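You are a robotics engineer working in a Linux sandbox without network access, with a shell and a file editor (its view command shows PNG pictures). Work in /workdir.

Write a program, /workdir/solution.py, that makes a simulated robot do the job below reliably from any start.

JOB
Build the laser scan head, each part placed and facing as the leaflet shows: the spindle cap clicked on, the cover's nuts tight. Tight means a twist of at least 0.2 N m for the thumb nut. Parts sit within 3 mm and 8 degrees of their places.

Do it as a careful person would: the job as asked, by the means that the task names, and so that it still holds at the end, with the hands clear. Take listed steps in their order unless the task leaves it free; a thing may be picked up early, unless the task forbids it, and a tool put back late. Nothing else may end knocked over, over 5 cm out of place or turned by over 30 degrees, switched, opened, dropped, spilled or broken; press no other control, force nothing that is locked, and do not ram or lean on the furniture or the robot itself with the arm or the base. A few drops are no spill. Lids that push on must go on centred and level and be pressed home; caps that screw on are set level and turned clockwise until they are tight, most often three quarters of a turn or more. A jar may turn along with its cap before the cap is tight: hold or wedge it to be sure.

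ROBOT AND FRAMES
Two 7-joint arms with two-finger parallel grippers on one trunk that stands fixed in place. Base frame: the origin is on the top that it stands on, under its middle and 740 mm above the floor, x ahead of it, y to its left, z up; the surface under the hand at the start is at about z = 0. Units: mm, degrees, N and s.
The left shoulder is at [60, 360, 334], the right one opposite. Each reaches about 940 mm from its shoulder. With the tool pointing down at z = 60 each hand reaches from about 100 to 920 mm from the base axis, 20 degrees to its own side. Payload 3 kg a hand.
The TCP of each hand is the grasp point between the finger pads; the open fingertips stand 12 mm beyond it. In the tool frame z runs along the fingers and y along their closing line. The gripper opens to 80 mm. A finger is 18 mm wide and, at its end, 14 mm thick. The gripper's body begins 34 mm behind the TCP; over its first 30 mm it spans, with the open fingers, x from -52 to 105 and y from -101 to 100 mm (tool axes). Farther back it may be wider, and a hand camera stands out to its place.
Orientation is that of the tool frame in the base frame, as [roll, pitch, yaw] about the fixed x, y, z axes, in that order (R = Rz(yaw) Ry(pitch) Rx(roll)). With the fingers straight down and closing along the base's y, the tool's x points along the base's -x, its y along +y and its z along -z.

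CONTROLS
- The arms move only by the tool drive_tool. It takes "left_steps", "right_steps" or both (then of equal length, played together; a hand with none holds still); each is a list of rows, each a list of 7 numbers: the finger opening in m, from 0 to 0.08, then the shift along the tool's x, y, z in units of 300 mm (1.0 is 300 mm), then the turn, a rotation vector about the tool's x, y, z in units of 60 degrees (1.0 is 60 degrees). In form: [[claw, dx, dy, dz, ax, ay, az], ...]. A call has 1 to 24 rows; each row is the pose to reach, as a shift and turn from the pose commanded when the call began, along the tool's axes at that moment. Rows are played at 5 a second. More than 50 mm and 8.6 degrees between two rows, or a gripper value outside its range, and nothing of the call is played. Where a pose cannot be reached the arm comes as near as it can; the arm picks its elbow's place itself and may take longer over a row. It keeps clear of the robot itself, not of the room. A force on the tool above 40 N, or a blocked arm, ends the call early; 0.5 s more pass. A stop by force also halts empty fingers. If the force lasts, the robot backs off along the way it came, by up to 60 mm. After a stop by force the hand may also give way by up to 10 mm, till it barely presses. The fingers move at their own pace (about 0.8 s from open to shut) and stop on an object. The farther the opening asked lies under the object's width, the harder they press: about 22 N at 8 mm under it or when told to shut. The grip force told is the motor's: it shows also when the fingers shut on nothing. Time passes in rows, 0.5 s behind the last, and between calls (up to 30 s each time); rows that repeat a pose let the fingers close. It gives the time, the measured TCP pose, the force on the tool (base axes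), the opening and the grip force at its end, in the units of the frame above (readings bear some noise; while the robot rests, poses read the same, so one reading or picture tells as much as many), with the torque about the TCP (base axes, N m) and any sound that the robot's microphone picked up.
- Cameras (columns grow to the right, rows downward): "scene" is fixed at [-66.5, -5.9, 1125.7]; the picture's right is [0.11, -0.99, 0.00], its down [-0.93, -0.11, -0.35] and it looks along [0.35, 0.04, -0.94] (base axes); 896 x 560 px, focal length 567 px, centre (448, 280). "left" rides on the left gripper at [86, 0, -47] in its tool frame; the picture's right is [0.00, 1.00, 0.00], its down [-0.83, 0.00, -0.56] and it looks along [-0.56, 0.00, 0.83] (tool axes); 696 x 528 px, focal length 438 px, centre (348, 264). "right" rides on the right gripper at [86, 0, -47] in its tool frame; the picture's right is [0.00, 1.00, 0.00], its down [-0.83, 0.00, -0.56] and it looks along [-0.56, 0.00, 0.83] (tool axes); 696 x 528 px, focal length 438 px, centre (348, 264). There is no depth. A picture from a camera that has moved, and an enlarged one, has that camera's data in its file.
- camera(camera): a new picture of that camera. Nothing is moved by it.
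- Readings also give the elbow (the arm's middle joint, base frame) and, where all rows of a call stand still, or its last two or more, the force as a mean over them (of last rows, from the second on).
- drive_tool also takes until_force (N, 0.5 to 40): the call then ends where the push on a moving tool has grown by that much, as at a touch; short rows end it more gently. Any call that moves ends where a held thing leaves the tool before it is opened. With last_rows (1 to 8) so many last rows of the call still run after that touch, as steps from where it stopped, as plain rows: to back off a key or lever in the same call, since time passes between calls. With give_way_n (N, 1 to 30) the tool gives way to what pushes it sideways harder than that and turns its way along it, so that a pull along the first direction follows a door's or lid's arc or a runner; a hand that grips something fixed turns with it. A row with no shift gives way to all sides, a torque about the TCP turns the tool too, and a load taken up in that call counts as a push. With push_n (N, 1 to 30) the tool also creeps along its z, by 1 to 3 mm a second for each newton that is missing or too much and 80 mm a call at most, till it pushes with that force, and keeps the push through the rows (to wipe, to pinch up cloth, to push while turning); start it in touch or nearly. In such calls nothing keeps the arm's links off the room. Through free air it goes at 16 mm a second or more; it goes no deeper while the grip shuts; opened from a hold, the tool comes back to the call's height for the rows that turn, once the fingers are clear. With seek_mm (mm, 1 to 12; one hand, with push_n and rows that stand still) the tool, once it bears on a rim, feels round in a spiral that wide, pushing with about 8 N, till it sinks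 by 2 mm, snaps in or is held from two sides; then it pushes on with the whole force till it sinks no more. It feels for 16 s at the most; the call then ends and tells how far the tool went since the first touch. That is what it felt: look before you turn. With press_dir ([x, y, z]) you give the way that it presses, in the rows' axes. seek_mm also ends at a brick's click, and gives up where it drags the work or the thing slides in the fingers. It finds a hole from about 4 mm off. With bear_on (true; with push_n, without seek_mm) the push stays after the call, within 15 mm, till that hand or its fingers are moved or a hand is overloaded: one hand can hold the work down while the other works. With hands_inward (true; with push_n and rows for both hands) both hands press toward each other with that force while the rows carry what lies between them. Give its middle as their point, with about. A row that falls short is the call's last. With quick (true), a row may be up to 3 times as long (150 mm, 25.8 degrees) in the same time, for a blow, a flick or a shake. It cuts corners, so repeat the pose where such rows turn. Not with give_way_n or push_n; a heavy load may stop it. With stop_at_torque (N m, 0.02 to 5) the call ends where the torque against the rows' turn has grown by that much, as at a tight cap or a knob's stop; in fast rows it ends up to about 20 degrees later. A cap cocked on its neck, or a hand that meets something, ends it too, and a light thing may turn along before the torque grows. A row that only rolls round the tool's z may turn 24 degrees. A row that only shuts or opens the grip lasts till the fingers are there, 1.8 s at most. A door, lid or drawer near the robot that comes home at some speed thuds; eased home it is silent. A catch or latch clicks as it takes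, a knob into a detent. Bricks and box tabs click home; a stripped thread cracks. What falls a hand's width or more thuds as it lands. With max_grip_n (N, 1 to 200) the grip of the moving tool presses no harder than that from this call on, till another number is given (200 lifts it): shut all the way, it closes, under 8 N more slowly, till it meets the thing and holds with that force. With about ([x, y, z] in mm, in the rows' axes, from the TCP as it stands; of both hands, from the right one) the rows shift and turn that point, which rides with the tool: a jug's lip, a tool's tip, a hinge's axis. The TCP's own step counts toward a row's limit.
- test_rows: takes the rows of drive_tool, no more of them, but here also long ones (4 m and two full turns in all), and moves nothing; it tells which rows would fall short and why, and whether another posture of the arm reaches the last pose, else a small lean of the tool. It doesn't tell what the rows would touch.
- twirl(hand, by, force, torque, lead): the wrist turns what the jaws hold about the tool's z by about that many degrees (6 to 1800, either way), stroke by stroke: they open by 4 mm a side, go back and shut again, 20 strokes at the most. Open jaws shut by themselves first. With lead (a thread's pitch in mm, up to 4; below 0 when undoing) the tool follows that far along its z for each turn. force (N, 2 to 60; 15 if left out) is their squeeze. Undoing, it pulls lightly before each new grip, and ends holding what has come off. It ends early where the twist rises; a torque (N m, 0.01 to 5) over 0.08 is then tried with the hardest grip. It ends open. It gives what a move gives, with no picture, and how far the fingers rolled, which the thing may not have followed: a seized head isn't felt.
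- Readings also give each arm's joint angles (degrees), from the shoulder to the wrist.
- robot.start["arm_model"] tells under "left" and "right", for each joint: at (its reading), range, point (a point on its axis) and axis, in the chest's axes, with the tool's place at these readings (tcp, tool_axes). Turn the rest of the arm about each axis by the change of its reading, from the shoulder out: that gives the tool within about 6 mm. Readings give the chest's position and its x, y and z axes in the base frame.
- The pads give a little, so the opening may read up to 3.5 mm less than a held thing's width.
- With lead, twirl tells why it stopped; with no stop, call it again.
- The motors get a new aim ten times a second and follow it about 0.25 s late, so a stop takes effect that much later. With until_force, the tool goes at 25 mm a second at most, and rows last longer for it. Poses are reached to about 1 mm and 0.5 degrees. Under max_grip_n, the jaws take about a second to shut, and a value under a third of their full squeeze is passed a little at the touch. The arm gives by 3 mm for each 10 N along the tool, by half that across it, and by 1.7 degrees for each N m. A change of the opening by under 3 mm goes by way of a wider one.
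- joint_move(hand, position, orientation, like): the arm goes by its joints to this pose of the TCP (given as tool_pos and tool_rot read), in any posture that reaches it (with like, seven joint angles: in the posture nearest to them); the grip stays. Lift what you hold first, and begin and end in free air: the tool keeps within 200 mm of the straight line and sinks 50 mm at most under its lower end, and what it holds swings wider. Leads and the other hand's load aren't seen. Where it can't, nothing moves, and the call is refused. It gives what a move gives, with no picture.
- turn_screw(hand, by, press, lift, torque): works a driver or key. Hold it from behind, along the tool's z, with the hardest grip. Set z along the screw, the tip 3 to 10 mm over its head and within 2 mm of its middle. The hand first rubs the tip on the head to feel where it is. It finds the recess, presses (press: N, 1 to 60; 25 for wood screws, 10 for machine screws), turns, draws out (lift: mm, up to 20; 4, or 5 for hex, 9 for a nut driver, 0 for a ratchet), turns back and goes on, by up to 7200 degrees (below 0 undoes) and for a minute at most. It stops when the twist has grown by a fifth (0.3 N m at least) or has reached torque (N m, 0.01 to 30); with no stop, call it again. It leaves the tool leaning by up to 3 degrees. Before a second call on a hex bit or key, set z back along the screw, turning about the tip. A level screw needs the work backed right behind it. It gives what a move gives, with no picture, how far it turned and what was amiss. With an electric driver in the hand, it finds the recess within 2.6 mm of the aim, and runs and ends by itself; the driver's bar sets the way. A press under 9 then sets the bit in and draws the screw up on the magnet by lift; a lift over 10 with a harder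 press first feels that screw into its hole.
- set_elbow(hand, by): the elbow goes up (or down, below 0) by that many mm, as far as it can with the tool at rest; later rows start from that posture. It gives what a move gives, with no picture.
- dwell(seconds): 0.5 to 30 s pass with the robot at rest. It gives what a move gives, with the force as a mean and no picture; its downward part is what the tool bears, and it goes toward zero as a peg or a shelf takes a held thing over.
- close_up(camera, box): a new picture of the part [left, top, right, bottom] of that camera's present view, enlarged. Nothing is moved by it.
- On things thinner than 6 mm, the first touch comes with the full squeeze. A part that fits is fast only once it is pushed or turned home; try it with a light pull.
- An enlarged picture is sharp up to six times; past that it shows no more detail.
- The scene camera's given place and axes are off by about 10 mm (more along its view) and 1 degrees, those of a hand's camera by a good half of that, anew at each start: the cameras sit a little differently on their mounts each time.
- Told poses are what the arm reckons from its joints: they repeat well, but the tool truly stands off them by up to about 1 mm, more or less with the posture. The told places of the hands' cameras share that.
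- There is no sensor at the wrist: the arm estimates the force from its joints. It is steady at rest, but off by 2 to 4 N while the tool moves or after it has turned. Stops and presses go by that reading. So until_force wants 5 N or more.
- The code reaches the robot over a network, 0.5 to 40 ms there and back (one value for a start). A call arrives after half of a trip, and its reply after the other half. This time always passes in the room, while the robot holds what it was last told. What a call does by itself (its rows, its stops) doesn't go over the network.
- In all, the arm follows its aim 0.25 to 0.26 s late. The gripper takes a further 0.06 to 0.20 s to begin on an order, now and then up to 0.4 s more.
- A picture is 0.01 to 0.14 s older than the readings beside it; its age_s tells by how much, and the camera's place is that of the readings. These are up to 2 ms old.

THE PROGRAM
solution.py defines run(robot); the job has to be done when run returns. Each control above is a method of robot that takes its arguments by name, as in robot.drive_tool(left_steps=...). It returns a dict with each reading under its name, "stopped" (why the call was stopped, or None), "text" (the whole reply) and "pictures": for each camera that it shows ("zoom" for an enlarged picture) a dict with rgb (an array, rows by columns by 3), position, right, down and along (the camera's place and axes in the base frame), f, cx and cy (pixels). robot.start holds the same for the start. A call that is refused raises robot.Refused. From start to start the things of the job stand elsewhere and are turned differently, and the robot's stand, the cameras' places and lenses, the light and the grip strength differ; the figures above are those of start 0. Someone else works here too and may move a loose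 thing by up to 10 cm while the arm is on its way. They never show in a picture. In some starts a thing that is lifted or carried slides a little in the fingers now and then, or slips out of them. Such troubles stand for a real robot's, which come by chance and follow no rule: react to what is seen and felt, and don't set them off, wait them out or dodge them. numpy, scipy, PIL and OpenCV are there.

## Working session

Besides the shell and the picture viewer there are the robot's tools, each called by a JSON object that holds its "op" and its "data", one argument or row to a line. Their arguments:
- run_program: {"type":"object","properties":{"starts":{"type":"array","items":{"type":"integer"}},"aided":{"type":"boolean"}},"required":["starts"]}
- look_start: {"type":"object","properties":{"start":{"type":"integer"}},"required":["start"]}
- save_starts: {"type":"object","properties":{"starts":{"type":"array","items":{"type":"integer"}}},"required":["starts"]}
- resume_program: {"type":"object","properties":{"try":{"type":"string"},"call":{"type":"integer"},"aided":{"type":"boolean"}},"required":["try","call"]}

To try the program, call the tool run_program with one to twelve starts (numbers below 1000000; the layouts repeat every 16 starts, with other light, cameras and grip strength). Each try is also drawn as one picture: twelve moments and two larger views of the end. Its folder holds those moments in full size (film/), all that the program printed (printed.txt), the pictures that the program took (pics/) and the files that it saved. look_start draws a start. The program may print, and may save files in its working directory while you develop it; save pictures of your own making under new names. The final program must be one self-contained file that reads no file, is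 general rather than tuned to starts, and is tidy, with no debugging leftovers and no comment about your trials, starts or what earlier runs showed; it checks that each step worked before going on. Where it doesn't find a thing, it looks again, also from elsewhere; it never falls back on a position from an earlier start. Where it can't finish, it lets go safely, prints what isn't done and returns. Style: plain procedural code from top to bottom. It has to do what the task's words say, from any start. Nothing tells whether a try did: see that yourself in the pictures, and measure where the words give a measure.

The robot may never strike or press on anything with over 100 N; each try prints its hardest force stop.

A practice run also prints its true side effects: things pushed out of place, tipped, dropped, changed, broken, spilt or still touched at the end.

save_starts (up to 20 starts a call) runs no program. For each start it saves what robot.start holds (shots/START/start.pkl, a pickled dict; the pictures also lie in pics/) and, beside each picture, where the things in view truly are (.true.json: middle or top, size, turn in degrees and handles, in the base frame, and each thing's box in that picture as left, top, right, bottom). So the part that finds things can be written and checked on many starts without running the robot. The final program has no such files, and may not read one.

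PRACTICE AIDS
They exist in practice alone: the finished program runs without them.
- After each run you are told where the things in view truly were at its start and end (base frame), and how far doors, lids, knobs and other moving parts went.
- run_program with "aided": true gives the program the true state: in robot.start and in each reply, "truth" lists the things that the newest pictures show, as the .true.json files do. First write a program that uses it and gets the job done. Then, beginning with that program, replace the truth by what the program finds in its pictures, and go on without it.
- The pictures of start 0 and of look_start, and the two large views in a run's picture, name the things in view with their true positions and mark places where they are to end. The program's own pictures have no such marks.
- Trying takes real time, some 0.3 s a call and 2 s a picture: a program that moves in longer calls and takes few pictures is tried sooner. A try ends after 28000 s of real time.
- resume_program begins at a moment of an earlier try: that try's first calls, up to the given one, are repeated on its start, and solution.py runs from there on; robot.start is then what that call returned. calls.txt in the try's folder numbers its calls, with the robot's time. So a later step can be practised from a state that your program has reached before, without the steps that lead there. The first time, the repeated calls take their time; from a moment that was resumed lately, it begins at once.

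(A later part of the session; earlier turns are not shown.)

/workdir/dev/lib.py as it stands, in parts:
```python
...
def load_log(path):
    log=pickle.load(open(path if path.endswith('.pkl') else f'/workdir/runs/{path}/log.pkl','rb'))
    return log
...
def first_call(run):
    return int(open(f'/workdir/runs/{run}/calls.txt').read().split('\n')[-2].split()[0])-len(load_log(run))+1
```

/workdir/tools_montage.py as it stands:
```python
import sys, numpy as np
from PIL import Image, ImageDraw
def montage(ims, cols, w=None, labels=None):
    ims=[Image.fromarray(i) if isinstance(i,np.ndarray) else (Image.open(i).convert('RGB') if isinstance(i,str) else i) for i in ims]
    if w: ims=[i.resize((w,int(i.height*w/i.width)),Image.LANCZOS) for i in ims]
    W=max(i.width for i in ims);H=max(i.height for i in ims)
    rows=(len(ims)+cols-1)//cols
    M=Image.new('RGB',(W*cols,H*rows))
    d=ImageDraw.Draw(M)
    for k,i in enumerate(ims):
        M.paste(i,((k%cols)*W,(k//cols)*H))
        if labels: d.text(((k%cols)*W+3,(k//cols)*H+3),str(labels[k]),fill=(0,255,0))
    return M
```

```bash
cd /workdir; for s in 64 65 66 75 78; do echo == $s; grep -n -A4 "on stud" runs/028_start$s/notes.txt | cut -c1-200; done
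```

```text
== 64
176:[338] on stud (0, 80) [ 0.31 -0.44  6.37]
177-[347] stroke 221 0 61 stopped in row 5 (right hand): the force on the tool passed its limit at 40 N (the readings are from after the stop); the commanded pose is now the measured one [-1.09 -2.24 
178-[397] stroke 1663 83 -3 None [-2.09 -0.24 -0.13] 24.5 None
179-[399] stroke 1683 83 -3 None [-1.89 -0.34 -0.33] 24.5 None
180-[401] stroke 1703 83 -3 None [-1.99  0.26  0.07] 24.5 None
== 65
214:[472] on stud (-35, 105) [-0.3   0.14  6.13]
215-[643] stroke 1660 0 0 None [ 0.1   0.04 -0.47] 24.5 None
216-[645] stroke 1680 0 0 None [ 0.1   0.04 -0.47] 24.5 None
217-[647] stroke 1700 0 0 None [ 0.1   0.04 -0.57] 24.5 None
218-[649] stroke 1720 0 0 None [ 0.1   0.04 -0.67] 24.5 None
--
318:[871] on stud (-70, 70) [-0.21  0.39  6.66]
319-[898] stroke 1679 0 139 STOP [-0.41  2.39 -0.24] 24.5 None
320-[901] stroke 1820 0 140 None [-0.61  2.29 -0.64] 24.5 None
321-[903] stroke 1959 0 139 STOP [-0.71  2.19 -0.84] 24.5 None
322-[906] stroke 1991 0 33 STOP [-1.11  0.09 -0.44] 24.5 None
== 66
194:[427] on stud (-70, 70) [0.34 0.48 6.08]
195-[600] stroke 1660 0 0 None [-0.36 -0.12 -0.02] 24.5 None
196-[602] stroke 1680 0 0 None [-0.36 -0.12 -0.02] 24.5 None
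197-[604] stroke 1700 0 0 None [-0.36 -0.12 -0.22] 24.5 None
198-[606] stroke 1720 0 0 None [-0.36 -0.12 -0.32] 24.5 None
--
299:[828] on stud (-70, 70) [ 0.15 -0.89  5.68]
300-[855] stroke 1680 -5 140 None [-1.75 -0.99 -1.52] 24.5 None
301-[857] stroke 1820 -5 140 None [-0.45 -0.69 -1.92] 24.5 None
302-[859] stroke 1960 -5 139 None [-1.25 -0.89 -0.42] 24.5 None
303-[861] stroke 1980 -5 10 STOP [-1.15 -1.49 -0.12] 24.5 None
== 75
201:[444] on stud (-40, 100) [-0.67 -0.11  5.79]
202-[626] stroke 1660 0 0 None [-0.97 -2.41 -0.61] 24.6 None
203-[628] stroke 1680 0 0 None [-0.57 -2.61 -0.31] 24.6 None
204-[630] stroke 1700 0 0 None [-1.07 -2.41 -0.91] 24.6 None
205-[632] stroke 1720 0 0 None [-0.97 -2.71 -0.81] 24.6 None
--
306:[857] on stud (-70, 70) [-0.46 -0.27  6.33]
307-[1034] stroke 1660 0 0 None [-1.56  1.83 -0.17] 24.6 None
308-[1036] stroke 1680 0 0 None [-1.86  1.83 -0.27] 24.6 None
309-[1038] stroke 1700 0 0 None [-1.76  1.63  0.03] 24.6 None
310-[1040] stroke 1720 0 0 None [-1.96  1.43 -0.37] 24.6 None
== 78
184:[366] on stud (-30, 110) [-0.67 -0.06  5.76]
185-[393] stroke 1681 -15 140 None [-0.77 -0.26 -1.14] 24.4 None
186-[396] stroke 1821 -15 140 None [-1.37 -0.76 -2.04] 24.4 None
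187-[399] stroke 1923 -15 102 STOP [-0.87 -0.46 -0.44] 24.4 None
188-[401] stroke 1943 -15 15 STOP [-1.27  0.04 -0.84] 24.4 None
--
201:[426] on stud (-70, 70) [0.15 0.13 5.88]
202-[600] stroke 1660 0 0 None [-0.15  0.93  0.58] 24.4 None
203-[602] stroke 1680 0 0 None [-0.35  0.53  0.58] 24.4 None
204-[604] stroke 1700 0 0 None [-0.75  0.63  0.38] 24.4 None
205-[606] stroke 1720 0 0 None [-0.45  1.33  0.38] 24.4 None
```

```bash
cd /workdir; cat dev/calls.py dev/txt.py dev/lib.py; python dev/txt.py 028_start66 426 432 | cut -c1-900
```

```text
exec(open('/workdir/dev/lib.py').read())
log=load_log(sys.argv[1]); a,b=int(sys.argv[2]),int(sys.argv[3]); n=first_call(sys.argv[1])+sum(isinstance(r,str) for _,_,r in log)-1
for name,args,r in log:
    n+=not isinstance(r,str)
    if a<=n<=b:
        h=args.get('hand') or ('left' if 'left_steps' in args else 'right')
        s=np.round(args['like']).astype(int).tolist() if 'like' in args else ''
        if isinstance(r,str): print('  refused',name,h,s,np.round(args.get('position',0)),r[:110])
        elif h+'_tool_pos' in r: print(n,name,h,s,r[h+'_tool_pos'],np.round(r[h+'_joint angles']).astype(int).tolist() if s else '',r[h+'_grip_width'],r[h+'_wrist_force'],(r['stopped'] or '')[:100],r.get('heard') or '')
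        else: print(n,name,r['text'][:200].replace('\n',' ') if name=='test_rows' else '')
exec(open('/workdir/dev/lib.py').read())
run=sys.argv[1]; log=load_log(run); n=first_call(run)+sum(isinstance(r,str) for _,_,r in log)-1
for name,a,r in log:
    n+=not isinstance(r,str)
    if int(sys.argv[2])<=n<=int(sys.argv[3]) and not isinstance(r,str):
        rows=a.get('left_steps') or a.get('right_steps') or [[]]
        print(n,name,len(rows),np.round(rows[-1],3),{k:v for k,v in a.items() if 'steps' not in k}); print('   ',' | '.join(l for l in r['text'].split('\n') if not l.startswith(('left_','right_','chest','truth')))[:600])
import pickle,sys,glob,time,json,os
sys.path.insert(0,'/workdir')
for f in sorted(glob.glob('/workdir/src/*.py')): exec(compile(open(f).read(),f,'exec'))
exec(open('/workdir/dev/notes.py').read())
from tools_montage import montage
np.set_printoptions(precision=2,suppress=True,linewidth=170)
def load_log(path):
    log=pickle.load(open(path if path.endswith('.pkl') else f'/workdir/runs/{path}/log.pkl','rb'))
    return log
def unpack(r):
    if isinstance(r,str): return r
    r=dict(r); r['pictures']={k:dict(p,rgb=cv2.imdecode(p['rgb'],cv2.IMREAD_UNCHANGED)) for k,p in r['pictures'].items()}
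    return r
class Refused(Exception): pass
class Replay:
    Refused=Refused
    def __init__(s,log): s.log=log; s.k=1; s.start=unpack(log[0][2])
    def __getattr__(s,name):
        def control(**a):
            n,_,r=s.log[s.k]
            if n!=name: raise SystemExit(f'replay diverged at call {s.k}: {name} vs logged {n}')
            s.k+=1
            if isinstance(r,str): raise Refused(r)
            return unpack(r)
        return control
def bare_cell(robot): return set_up(robot)
def log_views(log):
    """all views of a log: (call number, view)"""
    robot=Replay(log); cell=bare_cell(robot); out=[]
    while robot.k<len(log):
        n,a,r=log[robot.k]; k=robot.k
        if n=='close_up' and a['box'][:2]==[0,0] and all(l[0]=='close_up' for l in log[k:k+4]): v=take_sharp_view(cell,a['camera'])
        elif n=='camera' and a['camera']!='scene': v=take_view(cell,a['camera'])
        else:
            robot.k+=1
            if not isinstance(r,str) and 'left_tool_pos' in r: cell['readings']=r
            continue
        v['call']=k; out.append(v)
    return cell,out
OFF={'laser module':4.8,'beam sensor':2.8}
def truth_of(log):
    T={}
    for n,a,r in log:
        if isinstance(r,str): continue
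        for t in r.get('truth') or []:
            kind=t['name'].replace('scan head ','')
            P=shift(t['centre'][0],t['centre'][1],0)@turn(z=t['yaw'])@shift(-OFF.get(kind,0))
            T[(kind,round(t['centre'][0]),round(t['centre'][1])) if kind=='thumb nut' else (kind,)]=(kind,P)
    return list(T.values())
def u8(im): return np.clip(im+.5,0,255).astype(np.uint8)
def overlay(view,items,crop=None,scale=1,colour=(0,255,255),im=None):
    im=u8(view['image']) if im is None else im
    if scale!=1: im=cv2.resize(im,None,fx=scale,fy=scale,interpolation=cv2.INTER_CUBIC)
    allp=[]
    for model,P in items:
        s,px,n=edge_points(view,model,P); px=(px+.5)*scale-.5; allp.append(px)
        for p,k in zip(px,n):
            t=np.array([k[1],-k[0]])*1.2
            cv2.line(im,tuple(((p-t)*16).astype(int)),tuple(((p+t)*16).astype(int)),colour,1,cv2.LINE_AA,4)
    if crop and allp and len(allp[0]):
        a=allp[0]; lo=np.maximum(a.min(0)-crop,0).astype(int); hi=(a.max(0)+crop).astype(int); im=im[lo[1]:hi[1],lo[0]:hi[0]]
    return im
def six(x): return shift(*x[:3])@turn(*x[3:6])
SURVEYS=[0,1,2,3,4,5,7,9,11,12,13,14]
def survey(s):
    log=load_log(f'009_start{s}'); cell,V=log_views(log); T=truth_of(log)
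    cell['mounts']=pickle.load(open('/workdir/dev/survey_mounts.pkl','rb'))[s]
    for v in V: v['camera']=v['told']@cell['mounts'][v['hand']]
    return cell,V,T
def views_of(run,ck,base=None):
    """views of a (resumed) log with the calibration of a checkpoint"""
    log=load_log(run); cell=restore(None,f'/workdir/runs/{ck}.pkl'); robot=Replay(log); cell['robot']=robot; out={}
    cell['readings']=log[0][2]; base=first_call(run) if base is None else base
    while robot.k<len(log):
        n,a,r=log[robot.k]; k=robot.k
        if n=='close_up' and a['box'][:2]==[0,0] and all(l[0]=='close_up' for l in log[k:k+4]): v=take_sharp_view(cell,a['camera'])
        elif n=='camera' and a['camera']!='scene': v=take_view(cell,a['camera'])
        else:
            robot.k+=1
            if not isinstance(r,str) and 'left_tool_pos' in r: cell['readings']=r
            continue
        v['truth']=r.get('truth'); out[k+base]=v
    return cell,out
def first_call(run):
    return int(open(f'/workdir/runs/{run}/calls.txt').read().split('\n')[-2].split()[0])-len(load_log(run))+1
426 drive_tool 1 [ 0.   -0.    0.    0.02 -0.    0.01 -0.  ] {'until_force': 15}
    t: 587.1 | right joints allow a turn about the tool's z of: [140.0, -270.0]
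427 drive_tool 5 [ 0.    0.    0.    0.02  0.   -0.    0.  ] {'until_force': 6}
    t: 588.4 | right joints allow a turn about the tool's z of: [140.0, -270.0] | stopped in row 4 (right hand): the force on the tool changed by as much as was asked; the commanded pose now lies on the row's line, as far along as the tool got
428 drive_tool 9 [0.   0.   0.   0.   0.   0.   1.17] {}
    t: 590.8 | right joints allow a turn about the tool's z of: [70.0, -340.0]
429 drive_tool 1 [0.03 0.   0.   0.   0.   0.   0.  ] {}
    t: 592.7 | right joints allow a turn about the tool's z of: [70.0, -340.0]
430 drive_tool 5 [ 0.04  0.    0.    0.    0.    0.   -1.16] {}
    t: 594.5 | right joints allow a turn about the tool's z of: [140.0, -270.0]
431 drive_tool 1 [ 0.04  0.   -0.    0.02  0.   -0.   -0.  ] {}
    t: 595.2 | right joints allow a turn about the tool's z of: [140.0, -270.0]
432 drive_tool 2 [0. 0. 0. 0. 0. 0. 0.] {}
    t: 596.5 | right joints allow a turn about the tool's z of: [140.0, -270.0]
```

```bash
cd /workdir; cat > /tmp/a.py <<'E'
exec(open('/workdir/dev/lib.py').read())
for run,a,b in (('028_start66',426,432),('028_start78',425,431),('028_start78',365,371),('028_start64',337,350)):
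    log=load_log(run); n=first_call(run)+sum(isinstance(r,str) for _,_,r in log)-1
    print(run, log[0][2]['arm_model']['right']['range'])
    for name,args,r in log:
        n+=not isinstance(r,str)
        if a<=n<=b and not isinstance(r,str) and 'left_tool_pos' in r:
            h='left' if 'left_steps' in args else 'right'
            print(n,h,r[h+'_tool_pos'],r[h+'_tool_rot'],r[h+'_joint angles'],[ (k,v) for k,v in r.items() if 'allow' in k])
E
python /tmp/a.py; ls runs/028_start66/*.pkl | head -40
```

```text
028_start66 [[-164.0, 164.0], [-99.0, 99.0], [-164.0, 164.0], [6.0, 174.0], [-164.0, 164.0], [-33.0, 179.0], [-209.0, 119.0]]
426 right [403.0, -27.8, 91.7] [-180.0, -0.5, -153.5] [42.9, 15.0, 1.0, 141.3, -0.2, 24.2, 17.7] [("right joints allow a turn about the tool's z of", [140.0, -270.0])]
427 right [402.9, -27.2, 89.2] [180.0, -0.5, -153.6] [43.0, 15.4, 1.0, 141.3, -0.3, 23.9, 17.9] [("right joints allow a turn about the tool's z of", [140.0, -270.0])]
428 right [402.7, -27.7, 89.1] [-179.6, 0.0, 136.5] [55.1, 15.6, -10.0, 141.3, 6.7, 23.9, 82.8] [("right joints allow a turn about the tool's z of", [70.0, -340.0])]
429 right [402.7, -27.7, 89.1] [-179.6, 0.0, 136.8] [55.1, 15.6, -10.0, 141.3, 6.6, 23.9, 82.6] [("right joints allow a turn about the tool's z of", [70.0, -340.0])]
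430 right [402.9, -27.1, 88.9] [179.9, -0.5, -153.7] [41.5, 15.4, 2.4, 141.2, -1.0, 23.8, 18.4] [("right joints allow a turn about the tool's z of", [140.0, -270.0])]
431 right [402.0, -28.4, 83.2] [179.9, -0.5, -154.1] [41.6, 16.2, 2.3, 141.4, -1.0, 22.9, 18.8] [("right joints allow a turn about the tool's z of", [140.0, -270.0])]
432 right [402.8, -27.6, 83.7] [179.9, -0.4, -153.5] [41.5, 16.3, 2.4, 141.2, -1.1, 22.9, 18.3] [("right joints allow a turn about the tool's z of", [140.0, -270.0])]
028_start78 [[-164.0, 164.0], [-99.0, 99.0], [-164.0, 164.0], [6.0, 174.0], [-164.0, 164.0], [-33.0, 179.0], [-209.0, 119.0]]
425 right [277.2, 55.3, 93.1] [-179.8, -0.3, -107.2] [53.1, 13.9, 8.6, 143.2, -5.8, 23.4, -6.2] [("right joints allow a turn about the tool's z of", [170.0, -240.0])]
426 right [277.0, 54.9, 89.9] [-179.8, -0.2, -107.2] [53.1, 14.4, 8.5, 143.2, -5.9, 22.9, -6.0] [("right joints allow a turn about the tool's z of", [170.0, -240.0])]
427 right [276.7, 55.4, 89.7] [-179.9, -0.4, -177.2] [64.1, 14.2, -1.5, 143.2, 1.6, 22.9, 58.4] [("right joints allow a turn about the tool's z of", [100.0, -310.0])]
428 right [276.7, 55.4, 89.7] [-179.9, -0.4, -177.4] [64.1, 14.3, -1.5, 143.2, 1.7, 22.8, 58.5] [("right joints allow a turn about the tool's z of", [100.0, -310.0])]
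429 right [276.9, 55.0, 90.0] [-179.8, -0.4, -106.8] [51.0, 14.5, 10.4, 143.1, -7.2, 23.1, -5.4] [("right joints allow a turn about the tool's z of", [170.0, -240.0])]
430 right [276.6, 54.8, 83.8] [179.5, -0.1, -107.2] [50.5, 15.5, 10.7, 143.1, -6.3, 22.0, -6.2] [("right joints allow a turn about the tool's z of", [170.0, -240.0])]
431 right [276.7, 54.8, 83.9] [179.4, -0.1, -107.1] [50.4, 15.5, 10.8, 143.1, -6.1, 22.0, -6.3] [("right joints allow a turn about the tool's z of", [170.0, -240.0])]
028_start78 [[-164.0, 164.0], [-99.0, 99.0], [-164.0, 164.0], [6.0, 174.0], [-164.0, 164.0], [-33.0, 179.0], [-209.0, 119.0]]
365 left [203.5, -189.8, 93.1] [179.9, -0.4, -178.8] [74.8, 25.3, 0.5, 123.1, 0.3, 31.8, 76.1] [("left joints allow a turn about the tool's z of", [320.0, -60.0])]
366 left [203.0, -190.2, 89.8] [179.9, -0.4, -178.9] [74.8, 25.7, 0.5, 123.1, 0.3, 31.4, 76.2] [("left joints allow a turn about the tool's z of", [320.0, -60.0])]
367 left [203.4, -189.9, 89.5] [180.0, -0.1, 71.0] [53.3, 27.7, 21.3, 122.6, -18.4, 32.8, -21.0] [("left joints allow a turn about the tool's z of", [210.0, -170.0])]
368 left [203.5, -189.9, 90.7] [180.0, -0.2, 71.0] [53.3, 27.6, 21.3, 122.6, -18.3, 32.9, -21.0] [("left joints allow a turn about the tool's z of", [210.0, -170.0])]
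369 left [204.1, -190.0, 90.6] [-180.0, -0.2, -163.6] [78.0, 25.7, -2.6, 123.1, 2.7, 31.3, 89.7] [("left joints allow a turn about the tool's z of", [340.0, -50.0])]
370 left [203.3, -190.8, 84.0] [-180.0, -0.2, -164.2] [77.9, 26.5, -2.4, 123.0, 2.6, 30.6, 89.4] [("left joints allow a turn about the tool's z of", [340.0, -50.0])]
371 left [203.1, -190.1, 83.5] [-179.8, -0.1, 55.4] [49.8, 29.4, 24.7, 122.1, -22.1, 33.0, -34.1] [("left joints allow a turn about the tool's z of", [200.0, -190.0])]
028_start64 [[-164.0, 164.0], [-99.0, 99.0], [-164.0, 164.0], [6.0, 174.0], [-164.0, 164.0], [-33.0, 179.0], [-209.0, 119.0]]
337 right [92.9, -35.8, 93.5] [179.6, -0.5, 8.2] [82.8, -2.9, 1.2, 169.0, -2.2, 14.2, -102.0] [("right joints allow a turn about the tool's z of", [90.0, -40.0])]
338 right [93.0, -36.7, 90.2] [179.6, -0.5, 7.7] [82.6, -2.1, 1.3, 169.1, -2.3, 13.3, -101.5] [("right joints allow a turn about the tool's z of", [90.0, -40.0])]
339 right [91.8, -38.7, 90.0] [179.9, -0.8, -72.3] [76.4, -2.4, 8.2, 169.1, 0.3, 14.0, -23.4] [("right joints allow a turn about the tool's z of", [10.0, -120.0])]
340 right [91.8, -38.7, 90.0] [179.9, -0.8, -72.4] [76.4, -2.3, 8.3, 169.1, 0.4, 14.0, -23.3] [("right joints allow a turn about the tool's z of", [10.0, -120.0])]
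341 right [92.8, -36.3, 90.1] [179.9, -0.3, 8.6] [79.0, -2.1, 5.3, 169.1, -0.6, 13.0, -103.7] [("right joints allow a turn about the tool's z of", [90.0, -40.0])]
342 right [93.0, -36.4, 84.2] [179.5, -0.3, 7.5] [78.6, -0.6, 5.4, 168.7, -1.7, 12.2, -101.8] [("right joints allow a turn about the tool's z of", [90.0, -40.0])]
343 right [91.9, -38.8, 83.8] [180.0, -0.7, -72.4] [75.6, -0.8, 8.7, 169.0, -0.5, 12.3, -22.7] [("right joints allow a turn about the tool's z of", [10.0, -120.0])]
344 right [92.6, -36.4, 83.7] [179.3, -0.6, 8.1] [74.5, -0.4, 9.3, 168.6, -2.9, 12.3, -101.3] [("right joints allow a turn about the tool's z of", [90.0, -40.0])]
345 right [91.7, -39.0, 83.4] [179.6, -0.9, -72.2] [71.7, -0.7, 12.9, 168.9, 0.9, 12.8, -24.0] [("right joints allow a turn about the tool's z of", [10.0, -120.0])]
346 right [92.9, -35.8, 84.2] [179.6, -0.5, 8.4] [70.8, -0.6, 13.2, 168.7, -2.1, 12.2, -102.3] [("right joints allow a turn about the tool's z of", [90.0, -40.0])]
347 right [91.6, -38.5, 83.3] [-179.8, -0.6, -52.6] [68.8, -0.7, 15.5, 169.2, -1.9, 11.8, -41.3] [("right joints allow a turn about the tool's z of", [30.0, -100.0])]
348 right [91.1, -38.3, 82.9] [179.5, -0.5, 8.4] [68.6, -0.4, 15.7, 169.0, -2.5, 11.8, -101.7] [("right joints allow a turn about the tool's z of", [90.0, -30.0])]
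349 right [93.7, -36.2, 84.3] [179.5, 0.0, 7.6] [68.7, -0.6, 15.5, 168.6, 0.1, 12.4, -103.5] [("right joints allow a turn about the tool's z of", [90.0, -40.0])]
350 right [91.0, -36.8, 83.2] [-180.0, -0.3, -72.5] [66.1, -0.4, 18.5, 168.9, -0.1, 11.8, -22.8] [("right joints allow a turn about the tool's z of", [10.0, -120.0])]
runs/028_start66/ck_103.pkl
runs/028_start66/ck_1044.pkl
runs/028_start66/ck_125.pkl
runs/028_start66/ck_137.pkl
runs/028_start66/ck_170.pkl
runs/028_start66/ck_192.pkl
runs/028_start66/ck_211.pkl
runs/028_start66/ck_227.pkl
runs/028_start66/ck_249.pkl
runs/028_start66/ck_271.pkl
runs/028_start66/ck_292.pkl
runs/028_start66/ck_309.pkl
runs/028_start66/ck_331.pkl
runs/028_start66/ck_353.pkl
runs/028_start66/ck_375.pkl
runs/028_start66/ck_409.pkl
runs/028_start66/ck_57.pkl
runs/028_start66/ck_737.pkl
runs/028_start66/ck_761.pkl
runs/028_start66/ck_80.pkl
runs/028_start66/ck_807.pkl
runs/028_start66/ck_941.pkl
runs/028_start66/ck_968.pkl
runs/028_start66/ck_989.pkl
runs/028_start66/log.pkl
```

```bash
cd /workdir; cat > /tmp/a.py <<'E'
exec(open('/workdir/dev/lib.py').read())
run,a,b=sys.argv[1],int(sys.argv[2]),int(sys.argv[3])
log=load_log(run); n=first_call(run)+sum(isinstance(r,str) for _,_,r in log)-1
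for name,args,r in log:
    n+=not isinstance(r,str)
    if a<=n<=b and not isinstance(r,str) and 'left_tool_pos' in r:
        h='left' if 'left_steps' in args else 'right'
        ch=[t for t in r.get('truth') or [] if 'chassis' in t['name']]
        print(n,r['t'],r[h+'_tool_pos'],r[h+'_tool_rot'][2],np.round(r[h+'_joint angles']).astype(int).tolist(),r[h+'_wrist_force'],r[h+'_grip_width'],[v for k,v in r.items() if 'allow' in k],(r['stopped'] or '')[:90],[(t['centre'],t['yaw']) for t in ch], [v for k,v in r.items() if 'short' in k])
E
cp /tmp/a.py dev/jj.py; python /tmp/a.py 028_start64 336 372
```

```text
337 473.2 [92.9, -35.8, 93.5] 8.2 [83, -3, 1, 169, -2, 14, -102] [-0.5, 0.2, -0.7] 24.5 [[90.0, -40.0]]  [([218.0, -58.0, 36.0], 170.0)] []
338 474.5 [93.0, -36.7, 90.2] 7.7 [83, -2, 1, 169, -2, 13, -102] [-0.1, 1.0, -3.6] 24.5 [[90.0, -40.0]] stopped in row 4 (right hand): the force on the tool changed by as much as was asked; the  [([217.0, -59.0, 36.0], 170.0)] []
339 477.1 [91.8, -38.7, 90.0] -72.3 [76, -2, 8, 169, 0, 14, -23] [-3.8, -8.9, 1.3] 24.5 [[10.0, -120.0]]  [([217.0, -59.0, 36.0], 170.0)] []
340 478.4 [91.8, -38.7, 90.0] -72.4 [76, -2, 8, 169, 0, 14, -23] [-0.2, 0.3, 0.5] 33.3 [[10.0, -120.0]]  [([217.0, -59.0, 36.0], 170.0)] []
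341 480.1 [92.8, -36.3, 90.1] 8.6 [79, -2, 5, 169, -1, 13, -104] [-0.1, 0.3, -0.3] 38.4 [[90.0, -40.0]]  [([217.0, -59.0, 36.0], 170.0)] []
342 480.8 [93.0, -36.4, 84.2] 7.5 [79, -1, 5, 169, -2, 12, -102] [0.2, 0.1, 0.2] 38.4 [[90.0, -40.0]]  [([217.0, -59.0, 36.0], 170.0)] []
343 482.8 [91.9, -38.8, 83.8] -72.4 [76, -1, 9, 169, 0, 12, -23] [-3.8, -7.1, 4.1] 25.5 [[10.0, -120.0]]  [([217.0, -59.0, 36.0], 170.0)] []
344 484.9 [92.6, -36.4, 83.7] 8.1 [74, 0, 9, 169, -3, 12, -101] [-0.7, -0.7, -0.6] 38.4 [[90.0, -40.0]]  [([217.0, -59.0, 36.0], 170.0)] []
345 486.6 [91.7, -39.0, 83.4] -72.2 [72, -1, 13, 169, 1, 13, -24] [-0.1, -10.2, 5.2] 26.2 [[10.0, -120.0]]  [([217.0, -59.0, 36.0], 170.0)] []
346 489.3 [92.9, -35.8, 84.2] 8.4 [71, -1, 13, 169, -2, 12, -102] [0.2, -0.9, -0.8] 38.1 [[90.0, -40.0]]  [([216.0, -59.0, 36.0], 171.0)] []
347 491.3 [91.6, -38.5, 83.3] -52.6 [69, -1, 16, 169, -2, 12, -41] [-0.3, -3.4, 3.2] 26.2 [[30.0, -100.0]] stopped in row 5 (right hand): the force on the tool passed its limit at 40 N (the reading [([216.0, -58.0, 36.0], 170.0)] []
348 493.6 [91.1, -38.3, 82.9] 8.4 [69, 0, 16, 169, -2, 12, -102] [-1.0, 0.7, 0.8] 38.1 [[90.0, -30.0]]  [([215.0, -58.0, 36.0], 171.0)] []
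349 494.3 [93.7, -36.2, 84.3] 7.6 [69, -1, 16, 169, 0, 12, -104] [-1.6, 0.6, 0.1] 38.1 [[90.0, -40.0]]  [([215.0, -58.0, 36.0], 171.0)] []
350 496.1 [91.0, -36.8, 83.2] -72.5 [66, 0, 18, 169, 0, 12, -23] [-10.8, -12.3, 25.4] 24.5 [[10.0, -120.0]]  [([216.0, -56.0, 36.0], 170.0)] []
351 498.6 [93.7, -35.5, 83.9] 8.3 [66, 0, 18, 169, 0, 12, -104] [-0.7, -0.4, 0.2] 38.4 [[90.0, -40.0]]  [([216.0, -56.0, 36.0], 170.0)] []
352 499.3 [92.5, -36.6, 84.4] 7.5 [66, -1, 19, 169, 0, 12, -103] [0.1, 0.2, 0.4] 38.4 [[90.0, -40.0]]  [([216.0, -56.0, 36.0], 170.0)] []
353 501.2 [90.4, -38.2, 84.6] -72.5 [63, -1, 22, 169, 1, 12, -24] [-4.5, -5.4, 3.2] 24.5 [[10.0, -120.0]]  [([215.0, -57.0, 36.0], 170.0)] []
354 503.5 [91.9, -36.8, 84.5] 8.2 [64, -1, 21, 169, -1, 12, -103] [0.1, 0.8, 0.0] 37.4 [[90.0, -40.0]]  [([215.0, -57.0, 36.0], 170.0)] []
355 504.2 [92.9, -36.7, 83.4] 8.0 [64, 0, 21, 169, -1, 12, -103] [-0.3, 0.7, 0.2] 37.4 [[90.0, -40.0]]  [([215.0, -57.0, 36.0], 170.0)] []
356 505.9 [90.7, -37.5, 83.7] -72.1 [61, -1, 23, 169, 0, 12, -24] [-14.2, -1.9, 4.6] 24.5 [[10.0, -120.0]]  [([216.0, -57.0, 36.0], 170.0)] []
357 508.5 [93.1, -36.3, 82.8] 8.4 [61, 0, 23, 169, 0, 12, -104] [-1.0, -0.6, -0.8] 37.4 [[90.0, -40.0]]  [([216.0, -57.0, 36.0], 170.0)] []
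358 509.2 [93.0, -36.5, 84.6] 7.7 [61, -1, 23, 169, -2, 12, -102] [0.0, -0.3, -0.9] 37.4 [[90.0, -40.0]]  [([216.0, -57.0, 36.0], 170.0)] []
359 511.1 [90.2, -37.7, 84.9] -72.2 [59, -1, 26, 169, 0, 12, -23] [-10.4, -8.3, 8.4] 24.5 [[10.0, -120.0]]  [([216.0, -58.0, 36.0], 170.0)] []
360 513.3 [92.9, -35.9, 84.6] 7.8 [59, -1, 25, 169, -2, 12, -102] [0.5, 0.1, 0.3] 37.4 [[90.0, -40.0]]  [([216.0, -58.0, 36.0], 170.0)] []
361 515.2 [90.3, -37.9, 84.5] -72.3 [57, -1, 28, 169, 0, 12, -23] [-13.4, -6.8, 10.3] 24.5 [[10.0, -120.0]]  [([216.0, -58.0, 36.0], 170.0)] []
362 517.4 [92.7, -36.3, 83.7] 8.3 [58, 0, 27, 169, -2, 12, -102] [-0.3, 0.2, -0.5] 38.4 [[90.0, -40.0]]  [([216.0, -58.0, 36.0], 170.0)] []
363 519.3 [90.2, -37.9, 84.8] -72.0 [56, -1, 30, 169, 0, 13, -23] [-8.0, -6.2, 8.1] 24.5 [[10.0, -120.0]]  [([216.0, -58.0, 36.0], 170.0)] []
364 522.0 [92.7, -36.0, 84.3] 8.2 [56, -1, 28, 169, -1, 12, -103] [-0.4, -0.2, -0.3] 37.4 [[90.0, -40.0]]  [([216.0, -58.0, 36.0], 170.0)] []
365 523.9 [90.0, -37.7, 84.1] -72.0 [54, -1, 31, 169, 0, 12, -23] [-8.2, -7.1, 6.4] 24.5 [[10.0, -120.0]]  [([216.0, -58.0, 36.0], 170.0)] []
366 526.0 [92.9, -36.0, 84.3] 8.4 [55, -1, 29, 169, -2, 12, -102] [-0.3, -1.5, -0.1] 38.4 [[90.0, -40.0]]  [([216.0, -58.0, 36.0], 170.0)] []
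367 527.7 [90.0, -37.5, 83.9] -71.9 [53, -1, 32, 169, 0, 12, -23] [-8.6, -5.9, 1.9] 24.5 [[10.0, -120.0]]  [([216.0, -58.0, 36.0], 170.0)] []
368 530.2 [91.9, -36.1, 84.2] 8.0 [54, -1, 30, 169, -2, 12, -102] [-0.8, -0.3, 0.4] 37.4 [[90.0, -40.0]]  [([216.0, -58.0, 36.0], 170.0)] []
369 532.2 [90.4, -38.2, 84.0] -72.0 [52, -1, 33, 169, 1, 12, -24] [-7.4, -10.3, 7.8] 24.5 [[10.0, -120.0]]  [([216.0, -58.0, 36.0], 170.0)] []
370 534.3 [93.1, -36.4, 85.2] 7.9 [53, -1, 31, 169, -1, 12, -102] [-0.5, 0.0, 0.2] 38.4 [[90.0, -40.0]]  [([216.0, -58.0, 36.0], 170.0)] []
371 535.0 [91.7, -36.7, 83.0] 7.8 [53, 0, 31, 169, 0, 12, -103] [0.1, 0.0, 0.2] 38.4 [[90.0, -40.0]]  [([216.0, -58.0, 36.0], 170.0)] []
372 537.0 [90.0, -37.3, 83.3] -72.4 [52, 0, 33, 169, 0, 12, -22] [-8.6, -5.5, 9.0] 24.5 [[10.0, -120.0]]  [([216.0, -58.0, 36.0], 170.0)] []
```

```bash
cd /workdir; python dev/jj.py 028_start64 373 402 | cut -c1-260; grep -n "^\[33[0-9]\]" runs/028_start64/notes.txt | cut -c1-200
```

```text
373 539.3 [92.3, -35.8, 83.3] 8.6 [52, 0, 32, 169, 0, 12, -104] [-0.6, 0.3, -0.8] 37.4 [[90.0, -40.0]]  [([216.0, -58.0, 36.0], 170.0)] []
374 541.0 [90.0, -37.6, 83.0] -72.0 [51, 0, 34, 169, 0, 12, -23] [-13.5, -12.5, 19.1] 24.5 [[10.0, -120.0]]  [([216.0, -58.0, 36.0], 170.0)] []
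375 543.7 [92.4, -36.0, 83.4] 8.5 [51, 0, 33, 169, 0, 12, -104] [0.3, 0.2, 0.3] 37.4 [[90.0, -40.0]]  [([216.0, -58.0, 36.0], 170.0)] []
376 545.6 [90.1, -37.1, 82.7] -71.7 [50, 0, 35, 169, 0, 12, -23] [-14.4, -15.3, 30.9] 24.8 [[10.0, -120.0]]  [([216.0, -58.0, 36.0], 170.0)] []
377 548.3 [92.4, -36.4, 82.6] 8.1 [50, 0, 35, 169, -1, 11, -103] [-1.1, 0.3, -0.7] 37.4 [[90.0, -40.0]]  [([216.0, -58.0, 36.0], 170.0)] []
378 549.0 [92.5, -35.8, 84.0] 7.9 [50, -1, 35, 169, 0, 12, -103] [-1.8, 0.5, -0.3] 37.4 [[90.0, -40.0]]  [([216.0, -58.0, 36.0], 170.0)] []
379 550.9 [90.4, -36.9, 83.8] -72.3 [48, -1, 37, 169, 1, 12, -23] [-5.7, -0.7, -2.1] 24.8 [[10.0, -120.0]]  [([216.0, -57.0, 36.0], 170.0)] []
380 553.1 [92.4, -36.0, 84.1] 8.3 [49, -1, 35, 169, 0, 12, -104] [-1.6, 0.1, -0.5] 37.4 [[90.0, -40.0]]  [([216.0, -58.0, 36.0], 170.0)] []
381 554.9 [90.6, -36.8, 83.2] -71.9 [48, 0, 37, 169, 1, 12, -24] [-14.2, -12.7, 28.7] 24.8 [[10.0, -120.0]]  [([216.0, -58.0, 36.0], 170.0)] []
382 557.4 [92.7, -35.7, 84.2] 8.2 [49, -1, 35, 169, 0, 12, -104] [-0.5, 0.4, -0.9] 38.4 [[90.0, -40.0]]  [([216.0, -58.0, 36.0], 170.0)] []
383 559.1 [90.5, -37.3, 83.4] -72.2 [47, -1, 38, 169, 1, 12, -24] [-3.8, 0.4, -5.1] 24.8 [[10.0, -120.0]]  [([216.0, -57.0, 36.0], 170.0)] []
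384 561.3 [93.3, -36.3, 84.4] 8.5 [49, -1, 36, 169, 0, 12, -104] [-1.1, 0.1, -0.7] 38.8 [[90.0, -40.0]]  [([216.0, -58.0, 36.0], 170.0)] []
385 563.2 [90.7, -37.5, 84.1] -71.9 [47, -1, 38, 169, 2, 12, -25] [-2.5, -0.3, -4.9] 24.8 [[10.0, -120.0]]  [([216.0, -58.0, 36.0], 170.0)] []
386 565.8 [92.9, -35.7, 83.5] 8.6 [48, 0, 36, 169, 0, 12, -104] [-0.6, -0.5, -1.1] 37.4 [[90.0, -40.0]]  [([216.0, -58.0, 36.0], 170.0)] []
387 567.7 [90.2, -37.6, 84.7] -71.9 [46, -1, 39, 169, 2, 13, -25] [-9.1, -5.4, -0.6] 24.5 [[10.0, -120.0]]  [([216.0, -58.0, 36.0], 170.0)] []
388 568.6 [91.1, -37.0, 84.6] -72.2 [46, -1, 39, 169, 2, 12, -25] [0.2, -0.2, 0.1] 38.4 [[10.0, -110.0]] stopped in row 1 (right hand): the force on the tool passed its limit at 40 N (the reading [([216.0, -58.0, 36.0], 170.0)] []
389 569.9 [91.7, -37.2, 83.7] -75.2 [46, -1, 39, 169, 0, 12, -20] [0.1, -1.1, 0.6] 37.7 [[10.0, -120.0]]  [([216.0, -58.0, 36.0], 170.0)] []
390 571.2 [90.4, -37.6, 83.5] -71.6 [46, -1, 39, 169, 1, 12, -24] [-8.1, -9.9, 14.0] 24.5 [[10.0, -110.0]]  [([216.0, -58.0, 36.0], 170.0)] []
391 573.3 [91.7, -36.8, 84.0] -75.5 [46, -1, 39, 169, 1, 12, -20] [-0.4, 0.3, -0.2] 38.8 [[10.0, -120.0]]  [([216.0, -58.0, 36.0], 171.0)] []
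392 574.1 [93.1, -36.0, 84.0] -74.9 [46, 0, 39, 169, 0, 12, -21] [-0.6, 0.3, -0.1] 38.8 [[10.0, -120.0]]  [([216.0, -58.0, 36.0], 171.0)] []
393 575.6 [90.4, -36.2, 83.6] -71.8 [46, 0, 39, 169, 0, 12, -23] [-12.6, -7.5, 18.0] 24.5 [[10.0, -120.0]]  [([217.0, -58.0, 36.0], 170.0)] []
394 577.5 [92.7, -36.7, 83.5] -75.5 [45, 0, 39, 169, 0, 12, -20] [0.0, -1.9, -0.1] 37.4 [[10.0, -120.0]]  [([217.0, -58.0, 36.0], 171.0)] []
395 578.9 [90.4, -36.9, 83.1] -72.0 [46, 0, 39, 169, 0, 12, -23] [-4.3, 0.3, -4.1] 24.5 [[10.0, -120.0]]  [([217.0, -59.0, 36.0], 171.0)] []
396 580.5 [93.0, -36.0, 83.9] -75.2 [45, -1, 39, 169, 0, 12, -20] [1.1, 0.4, 0.5] 38.8 [[10.0, -120.0]]  [([217.0, -59.0, 36.0], 171.0)] []
397 581.8 [90.6, -36.5, 83.7] -72.2 [46, -1, 39, 169, 0, 12, -23] [-7.0, 1.5, 0.4] 24.5 [[10.0, -120.0]]  [([218.0, -59.0, 36.0], 171.0)] []
398 583.9 [92.5, -36.8, 83.5] -75.3 [45, -1, 39, 169, -2, 12, -18] [0.8, 0.7, -0.6] 37.4 [[10.0, -120.0]]  [([218.0, -59.0, 36.0], 171.0)] []
399 585.3 [90.8, -36.6, 83.5] -72.2 [45, 0, 39, 169, -1, 12, -22] [-7.0, -2.6, 4.5] 24.5 [[10.0, -120.0]]  [([218.0, -59.0, 36.0], 171.0)] []
400 587.3 [92.5, -35.7, 84.2] -74.8 [45, -1, 39, 169, -1, 12, -20] [-1.9, -1.0, 0.4] 37.7 [[10.0, -120.0]]  [([218.0, -59.0, 36.0], 171.0)] []
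401 588.6 [90.7, -36.0, 83.9] -71.7 [46, -1, 39, 169, 0, 12, -24] [-5.6, -0.3, 2.4] 24.5 [[10.0, -120.0]]  [([218.0, -59.0, 36.0], 171.0)] []
402 590.6 [93.1, -36.1, 83.8] -75.5 [45, 0, 39, 169, 0, 12, -20] [0.9, 0.5, 1.3] 37.4 [[10.0, -120.0]]  [([218.0, -59.0, 36.0], 171.0)] []
172:[334] chassis 0.86 [-0.56 -0.59  0.3 ] [0.09 0.13 0.14]
173:[334] hold 0.7 [-0.11 -0.14  0.87] [ 0.11 -0.11 -0.08] off truth [1.22 0.26 1.27] yaw -3.7 tilt 0.3/0
174:[336] chassis 0.79 [ 0.02  0.43 -0.06] [ 0.06  0.   -0.07]
175:[336] hold 0.72 [-0.29  0.19  0.17] [ 0.12 -0.06 -0.11] off truth [0.88 0.57 0.9 ] yaw -3.6 tilt 0.4/0
176:[338] on stud (0, 80) [ 0.31 -0.44  6.37]
```

```bash
cd /workdir; cut -c1-210 runs/028_start67/notes.txt | sed -n 25,110p; ls runs/028_start67
```

```text
[57] PLAN laser module ('laser module', 'right', 'seat', 0.5, 26.0, 180, [61.0, 60.0, -0.0, 56.0, -0.0, 64.0, -99.0])
[62] find again laser module 2525 0.92 off truth [-0.23 -0.32  0.09] yaw -0.7 tilt 0.0/0
[64] find again laser module 3019 0.82 off truth [-0.36 -0.04 -0.14] yaw -0.6 tilt 0.0/0
[66] shut 25.8 of 26 24.4
[67] lifted 25.8 [-1.6, 0.1, -2.0] None
[68] LOST laser module 0.0 None None
[100] chassis anew [(0.6, (np.float64(0.5967850004795859), np.float64(0.14626595631901))), (0.6, (np.float64(0.5967430560214059), np.float64(0.14657632050856437)))]
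[100] leads laser module [(-621, [390.0, -200.0]), (-378, [308.0, 193.0]), (-384, [231.0, 62.0]), (-536, [403.0, 28.0]), (-449, [165.0, 215.0]), (-490, [315.0, 187.0]), (-1006, [186.0, -79.0]), (-633, [160.0, 3
[120]   lies laser module 2147 0.72 [-0.11  0.97 -0.2 ] off truth [18.13 -8.81 23.53] yaw -0.6 tilt 101.3/101
[120]   lies laser module 2144 0.72 [-0.11  0.97 -0.2 ] off truth [18.13 -8.8  23.52] yaw -0.6 tilt 101.3/101
[120]   lies laser module 1402 0.47 [ 0.12 -0.97 -0.19] off truth [18.03 -8.78 23.48] yaw 178.2 tilt 101.2/101
[143]   lies laser module 1795 0.72 [-0.11  0.97 -0.2 ] off truth [18.26 -9.53 23.65] yaw -0.7 tilt 101.4/101
[143]   lies laser module 1111 0.39 [ 0.12 -0.97 -0.19] off truth [18.17 -9.53 23.53] yaw 178.4 tilt 101.0/101
[143]   lies laser module 1141 0.33 [0.11 0.97 0.19] off truth [-15.07   7.34  16.22] yaw 179.5 tilt 78.9/101
[143] PLAN laser module ('collimator lens', 'right', 'stand', 1.1, 32.0, 180, [47.0, 24.0, 0.0, 121.0, 0.0, 36.0, 78.0])
[147] find again collimator lens 1401 0.88 off truth [ 0.13  0.06 -0.13] yaw 0.0 tilt 0.0/0
[149] find again collimator lens 1625 0.94 off truth [-0.32 -0.13  0.46] yaw -0.1 tilt 0.0/0
[151] shut 31.4 of 32 24.6
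[152] lifted 31.4 [-0.2, -0.4, -0.9] None
[155] hold 0.87 [ 0.13 -0.13  0.05] [-0.02 -0.2   0.01] off truth [ 0.37 -0.37  0.81] yaw -0.2 tilt 0.3/0
[157] stood False [ 0.18 -0.2   0.41] [-0.6, 0.6, 1.5]
[159] PLAN laser module ('beam sensor', 'right', 'stand', 5.2, 23.6, 180, [65.0, 21.0, 0.0, 125.0, 0.0, 34.0, -32.0])
[163] find again beam sensor 790 0.77 off truth [ 0.95 -0.88  0.88] yaw -0.5 tilt 0.0/0
[165] find again beam sensor 644 0.72 off truth [ 0.57 -1.26  1.2 ] yaw -0.5 tilt 0.0/0
[167] shut 23.4 of 23.6 25.3
[168] lifted 23.4 [1.4, 0.8, -0.8] None
[171] hold 0.6 [ 0.27 -0.36  0.36] [-0.03 -0.02  0.17] off truth [ 0.43 -0.71  0.34] yaw -0.3 tilt 0.3/0
[173] stood False [-0.37  0.04  0.75] [-0.4, -0.3, 2.7]
[175] PLAN laser module None
[208] chassis anew [(0.53, (np.float64(0.25884416575018043), np.float64(0.2851546499377643))), (0.53, (np.float64(0.25936288885613085), np.float64(0.2846895512827835)))]
[208] leads laser module [(-582, [140.0, 229.0]), (-576, [413.0, -165.0]), (-583, [402.0, 52.0]), (-564, [317.0, 219.0]), (-605, [190.0, -30.0]), (-625, [193.0, 64.0]), (-938, [230.0, -229.0]), (-960, [201.0, -
[228]   lies laser module 2169 0.69 [-0.11  0.98 -0.19] off truth [17.91 -8.9  23.23] yaw -0.7 tilt 101.1/101
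[228]   lies laser module 2171 0.69 [-0.11  0.98 -0.19] off truth [17.91 -8.9  23.23] yaw -0.7 tilt 101.1/101
[228]   lies laser module 1446 0.45 [ 0.12 -0.97 -0.19] off truth [17.86 -8.81 23.16] yaw 178.2 tilt 101.0/101
[251]   lies laser module 1840 0.58 [-0.11  0.97 -0.2 ] off truth [18.56 -9.57 23.46] yaw -0.4 tilt 101.3/101
[251]   lies laser module 1144 0.34 [ 0.12 -0.97 -0.19] off truth [18.55 -9.71 23.48] yaw 178.2 tilt 100.8/101
[251]   lies laser module 1134 0.29 [0.11 0.97 0.2 ] off truth [-14.88   7.07  16.05] yaw 179.9 tilt 78.7/101
[251] PLAN laser module None
[282] chassis anew [(0.6, (np.float64(0.43113270775155027), np.float64(0.14513718065297096))), (0.6, (np.float64(0.43128329155531053), np.float64(0.1451376035135612)))]
[282] leads laser module [(-388, [415.0, -162.0]), (-581, [402.0, 49.0]), (-541, [169.0, 232.0]), (-723, [321.0, 218.0]), (-449, [227.0, 68.0]), (-417, [393.0, 381.0]), (-876, [177.0, -124.0]), (-721, [196.0, -
[302]   lies laser module 2189 0.7 [-0.11  0.97 -0.2 ] off truth [18.16 -8.84 23.4 ] yaw -0.7 tilt 101.3/101
[302]   lies laser module 2189 0.7 [-0.11  0.97 -0.2 ] off truth [18.15 -8.84 23.4 ] yaw -0.7 tilt 101.3/101
[302]   lies laser module 1468 0.44 [ 0.12 -0.97 -0.19] off truth [18.04 -8.76 23.25] yaw 178.1 tilt 101.1/101
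[325]   lies laser module 1849 0.68 [-0.11  0.97 -0.2 ] off truth [18.34 -9.59 23.57] yaw -0.6 tilt 101.4/101
[325]   lies laser module 1157 0.39 [ 0.12 -0.97 -0.19] off truth [18.32 -9.63 23.58] yaw 178.3 tilt 101.1/101
[325]   lies laser module 1116 0.32 [0.11 0.97 0.2 ] off truth [-14.83   7.24  16.12] yaw 179.4 tilt 78.7/101
[325] PLAN laser module None
[356] chassis anew [(0.53, (np.float64(0.3396887179315358), np.float64(0.12769091601739005))), (0.53, (np.float64(0.3407333642738191), np.float64(0.12756947272803382)))]
[356] leads laser module [(-629, [388.0, -200.0]), (-390, [236.0, 59.0]), (-467, [165.0, 215.0]), (-544, [404.0, 28.0]), (-701, [322.0, 216.0]), (-985, [186.0, -79.0]), (-651, [148.0, -21.0]), (-481, [137.0, 81
[376]   lies laser module 2182 0.72 [-0.11  0.97 -0.19] off truth [18.14 -8.71 23.45] yaw -0.4 tilt 101.2/101
[376]   lies laser module 2181 0.72 [-0.11  0.97 -0.19] off truth [18.14 -8.71 23.45] yaw -0.4 tilt 101.2/101
[376]   lies laser module 1429 0.42 [ 0.12 -0.97 -0.19] off truth [18.02 -8.65 23.33] yaw 178.4 tilt 101.0/101
[399]   lies laser module 1835 0.72 [-0.11  0.97 -0.2 ] off truth [18.52 -9.55 23.6 ] yaw -0.7 tilt 101.4/101
[399]   lies laser module 1139 0.4 [ 0.12 -0.98 -0.19] off truth [18.38 -9.51 23.5 ] yaw 178.5 tilt 100.9/101
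[399]   lies laser module 1156 0.33 [0.11 0.97 0.19] off truth [-14.83   7.35  16.14] yaw 179.5 tilt 78.8/101
[399] PLAN laser module None
[430] chassis anew [(0.5, (np.float64(0.16096415765017094), np.float64(0.304253221737132))), (0.5, (np.float64(0.16036706222771022), np.float64(0.30414687064038354)))]
[430] leads laser module [(-570, [140.0, 229.0]), (-572, [381.0, -202.0]), (-564, [403.0, 52.0]), (-579, [317.0, 219.0]), (-611, [190.0, -30.0]), (-983, [201.0, -114.0]), (-631, [227.0, 60.0]), (-959, [238.0, -
[450]   lies laser module 2206 0.72 [-0.11  0.97 -0.2 ] off truth [18.09 -8.89 23.59] yaw -0.7 tilt 101.3/101
[450]   lies laser module 2204 0.72 [-0.11  0.97 -0.2 ] off truth [18.09 -8.89 23.59] yaw -0.7 tilt 101.3/101
[450]   lies laser module 1460 0.45 [ 0.12 -0.97 -0.19] off truth [18.05 -8.78 23.48] yaw 178.3 tilt 101.2/101
[473]   lies laser module 1821 0.61 [-0.11  0.97 -0.2 ] off truth [18.5  -9.5  23.56] yaw -0.8 tilt 101.4/101
[473]   lies laser module 1135 0.36 [ 0.13 -0.97 -0.19] off truth [18.49 -9.55 23.49] yaw 178.2 tilt 100.9/101
[473]   lies laser module 1106 0.29 [0.12 0.97 0.2 ] off truth [-14.54   7.36  16.29] yaw 178.8 tilt 78.7/101
[473] PLAN laser module None
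[504] chassis anew [(0.56, (np.float64(0.24868059927123973), np.float64(0.20833944684011588))), (0.56, (np.float64(0.25300860259835484), np.float64(0.20946799564122037)))]
[504] leads laser module [(-368, [415.0, -162.0]), (-588, [402.0, 55.0]), (-583, [168.0, 230.0]), (-739, [323.0, 218.0]), (-459, [227.0, 68.0]), (-877, [206.0, -107.0]), (-488, [379.0, 406.0]), (-731, [196.0, -
[524]   lies laser module 2182 0.73 [-0.11  0.97 -0.2 ] off truth [18.09 -8.78 23.56] yaw -0.6 tilt 101.4/101
[524]   lies laser module 2181 0.73 [-0.11  0.97 -0.2 ] off truth [18.09 -8.78 23.56] yaw -0.6 tilt 101.4/101
[524]   lies laser module 1423 0.45 [ 0.12 -0.97 -0.19] off truth [17.97 -8.73 23.49] yaw 178.2 tilt 101.2/101
[547]   lies laser module 1847 0.67 [-0.11  0.97 -0.2 ] off truth [18.47 -9.48 23.71] yaw -0.5 tilt 101.5/101
[547]   lies laser module 1177 0.4 [ 0.12 -0.97 -0.2 ] off truth [18.46 -9.44 23.71] yaw 178.6 tilt 101.3/101
[547]   lies laser module 1142 0.32 [0.11 0.97 0.2 ] off truth [-14.91   7.27  16.14] yaw 179.7 tilt 78.7/101
[547] PLAN laser module None
[578] chassis anew [(0.62, (np.float64(0.2885722222634653), np.float64(0.1409863192351275))), (0.62, (np.float64(0.28852775981339257), np.float64(0.14078498620553337)))]
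[578] leads laser module [(-635, [389.0, -200.0]), (-370, [231.0, 62.0]), (-404, [163.0, 216.0]), (-522, [404.0, 28.0]), (-711, [326.0, 217.0]), (-1009, [186.0, -79.0]), (-643, [160.0, 3.0]), (-768, [242.0, -23
[598]   lies laser module 2156 0.7 [-0.11  0.97 -0.19] off truth [18.04 -8.68 23.62] yaw -0.7 tilt 101.2/101
[598]   lies laser module 2155 0.7 [-0.11  0.97 -0.19] off truth [18.04 -8.68 23.62] yaw -0.7 tilt 101.2/101
[598]   lies laser module 1459 0.44 [ 0.12 -0.97 -0.19] off truth [17.93 -8.65 23.45] yaw 178.1 tilt 100.9/101
[621]   lies laser module 1862 0.69 [-0.11  0.97 -0.2 ] off truth [18.41 -9.54 23.69] yaw -0.6 tilt 101.5/101
[621]   lies laser module 1167 0.42 [ 0.12 -0.97 -0.19] off truth [18.33 -9.55 23.61] yaw 178.4 tilt 101.1/101
[621]   lies laser module 1133 0.32 [0.11 0.97 0.2 ] off truth [-14.83   7.31  16.17] yaw 179.4 tilt 78.6/101
[621] PLAN laser module None
[652] chassis anew [(0.54, (np.float64(0.6731539641769766), np.float64(0.09327784386708005))), (0.54, (np.float64(0.6730262975955468), np.float64(0.09374530874866416)))]
[652] leads laser module [(-565, [142.0, 225.0]), (-565, [381.0, -202.0]), (-564, [402.0, 49.0]), (-548, [317.0, 219.0]), (-615, [190.0, -30.0]), (-609, [193.0, 64.0]), (-953, [207.0, -278.0]), (-984, [201.0, -
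[672]   lies laser module 2173 0.69 [-0.11  0.97 -0.2 ] off truth [18.07 -8.96 23.5 ] yaw -0.7 tilt 101.3/101
calls.txt
ck_120.pkl
ck_143.pkl
ck_159.pkl
ck_175.pkl
ck_228.pkl
ck_251.pkl
ck_302.pkl
ck_325.pkl
ck_376.pkl
ck_399.pkl
ck_450.pkl
ck_473.pkl
ck_524.pkl
ck_547.pkl
ck_57.pkl
ck_598.pkl
ck_621.pkl
ck_672.pkl
ck_68.pkl
ck_695.pkl
ck_746.pkl
ck_769.pkl
ck_820.pkl
ck_843.pkl
ck_894.pkl
ck_917.pkl
film
film.png
log.pkl
notes.txt
pics
printed.txt
solution.py
```

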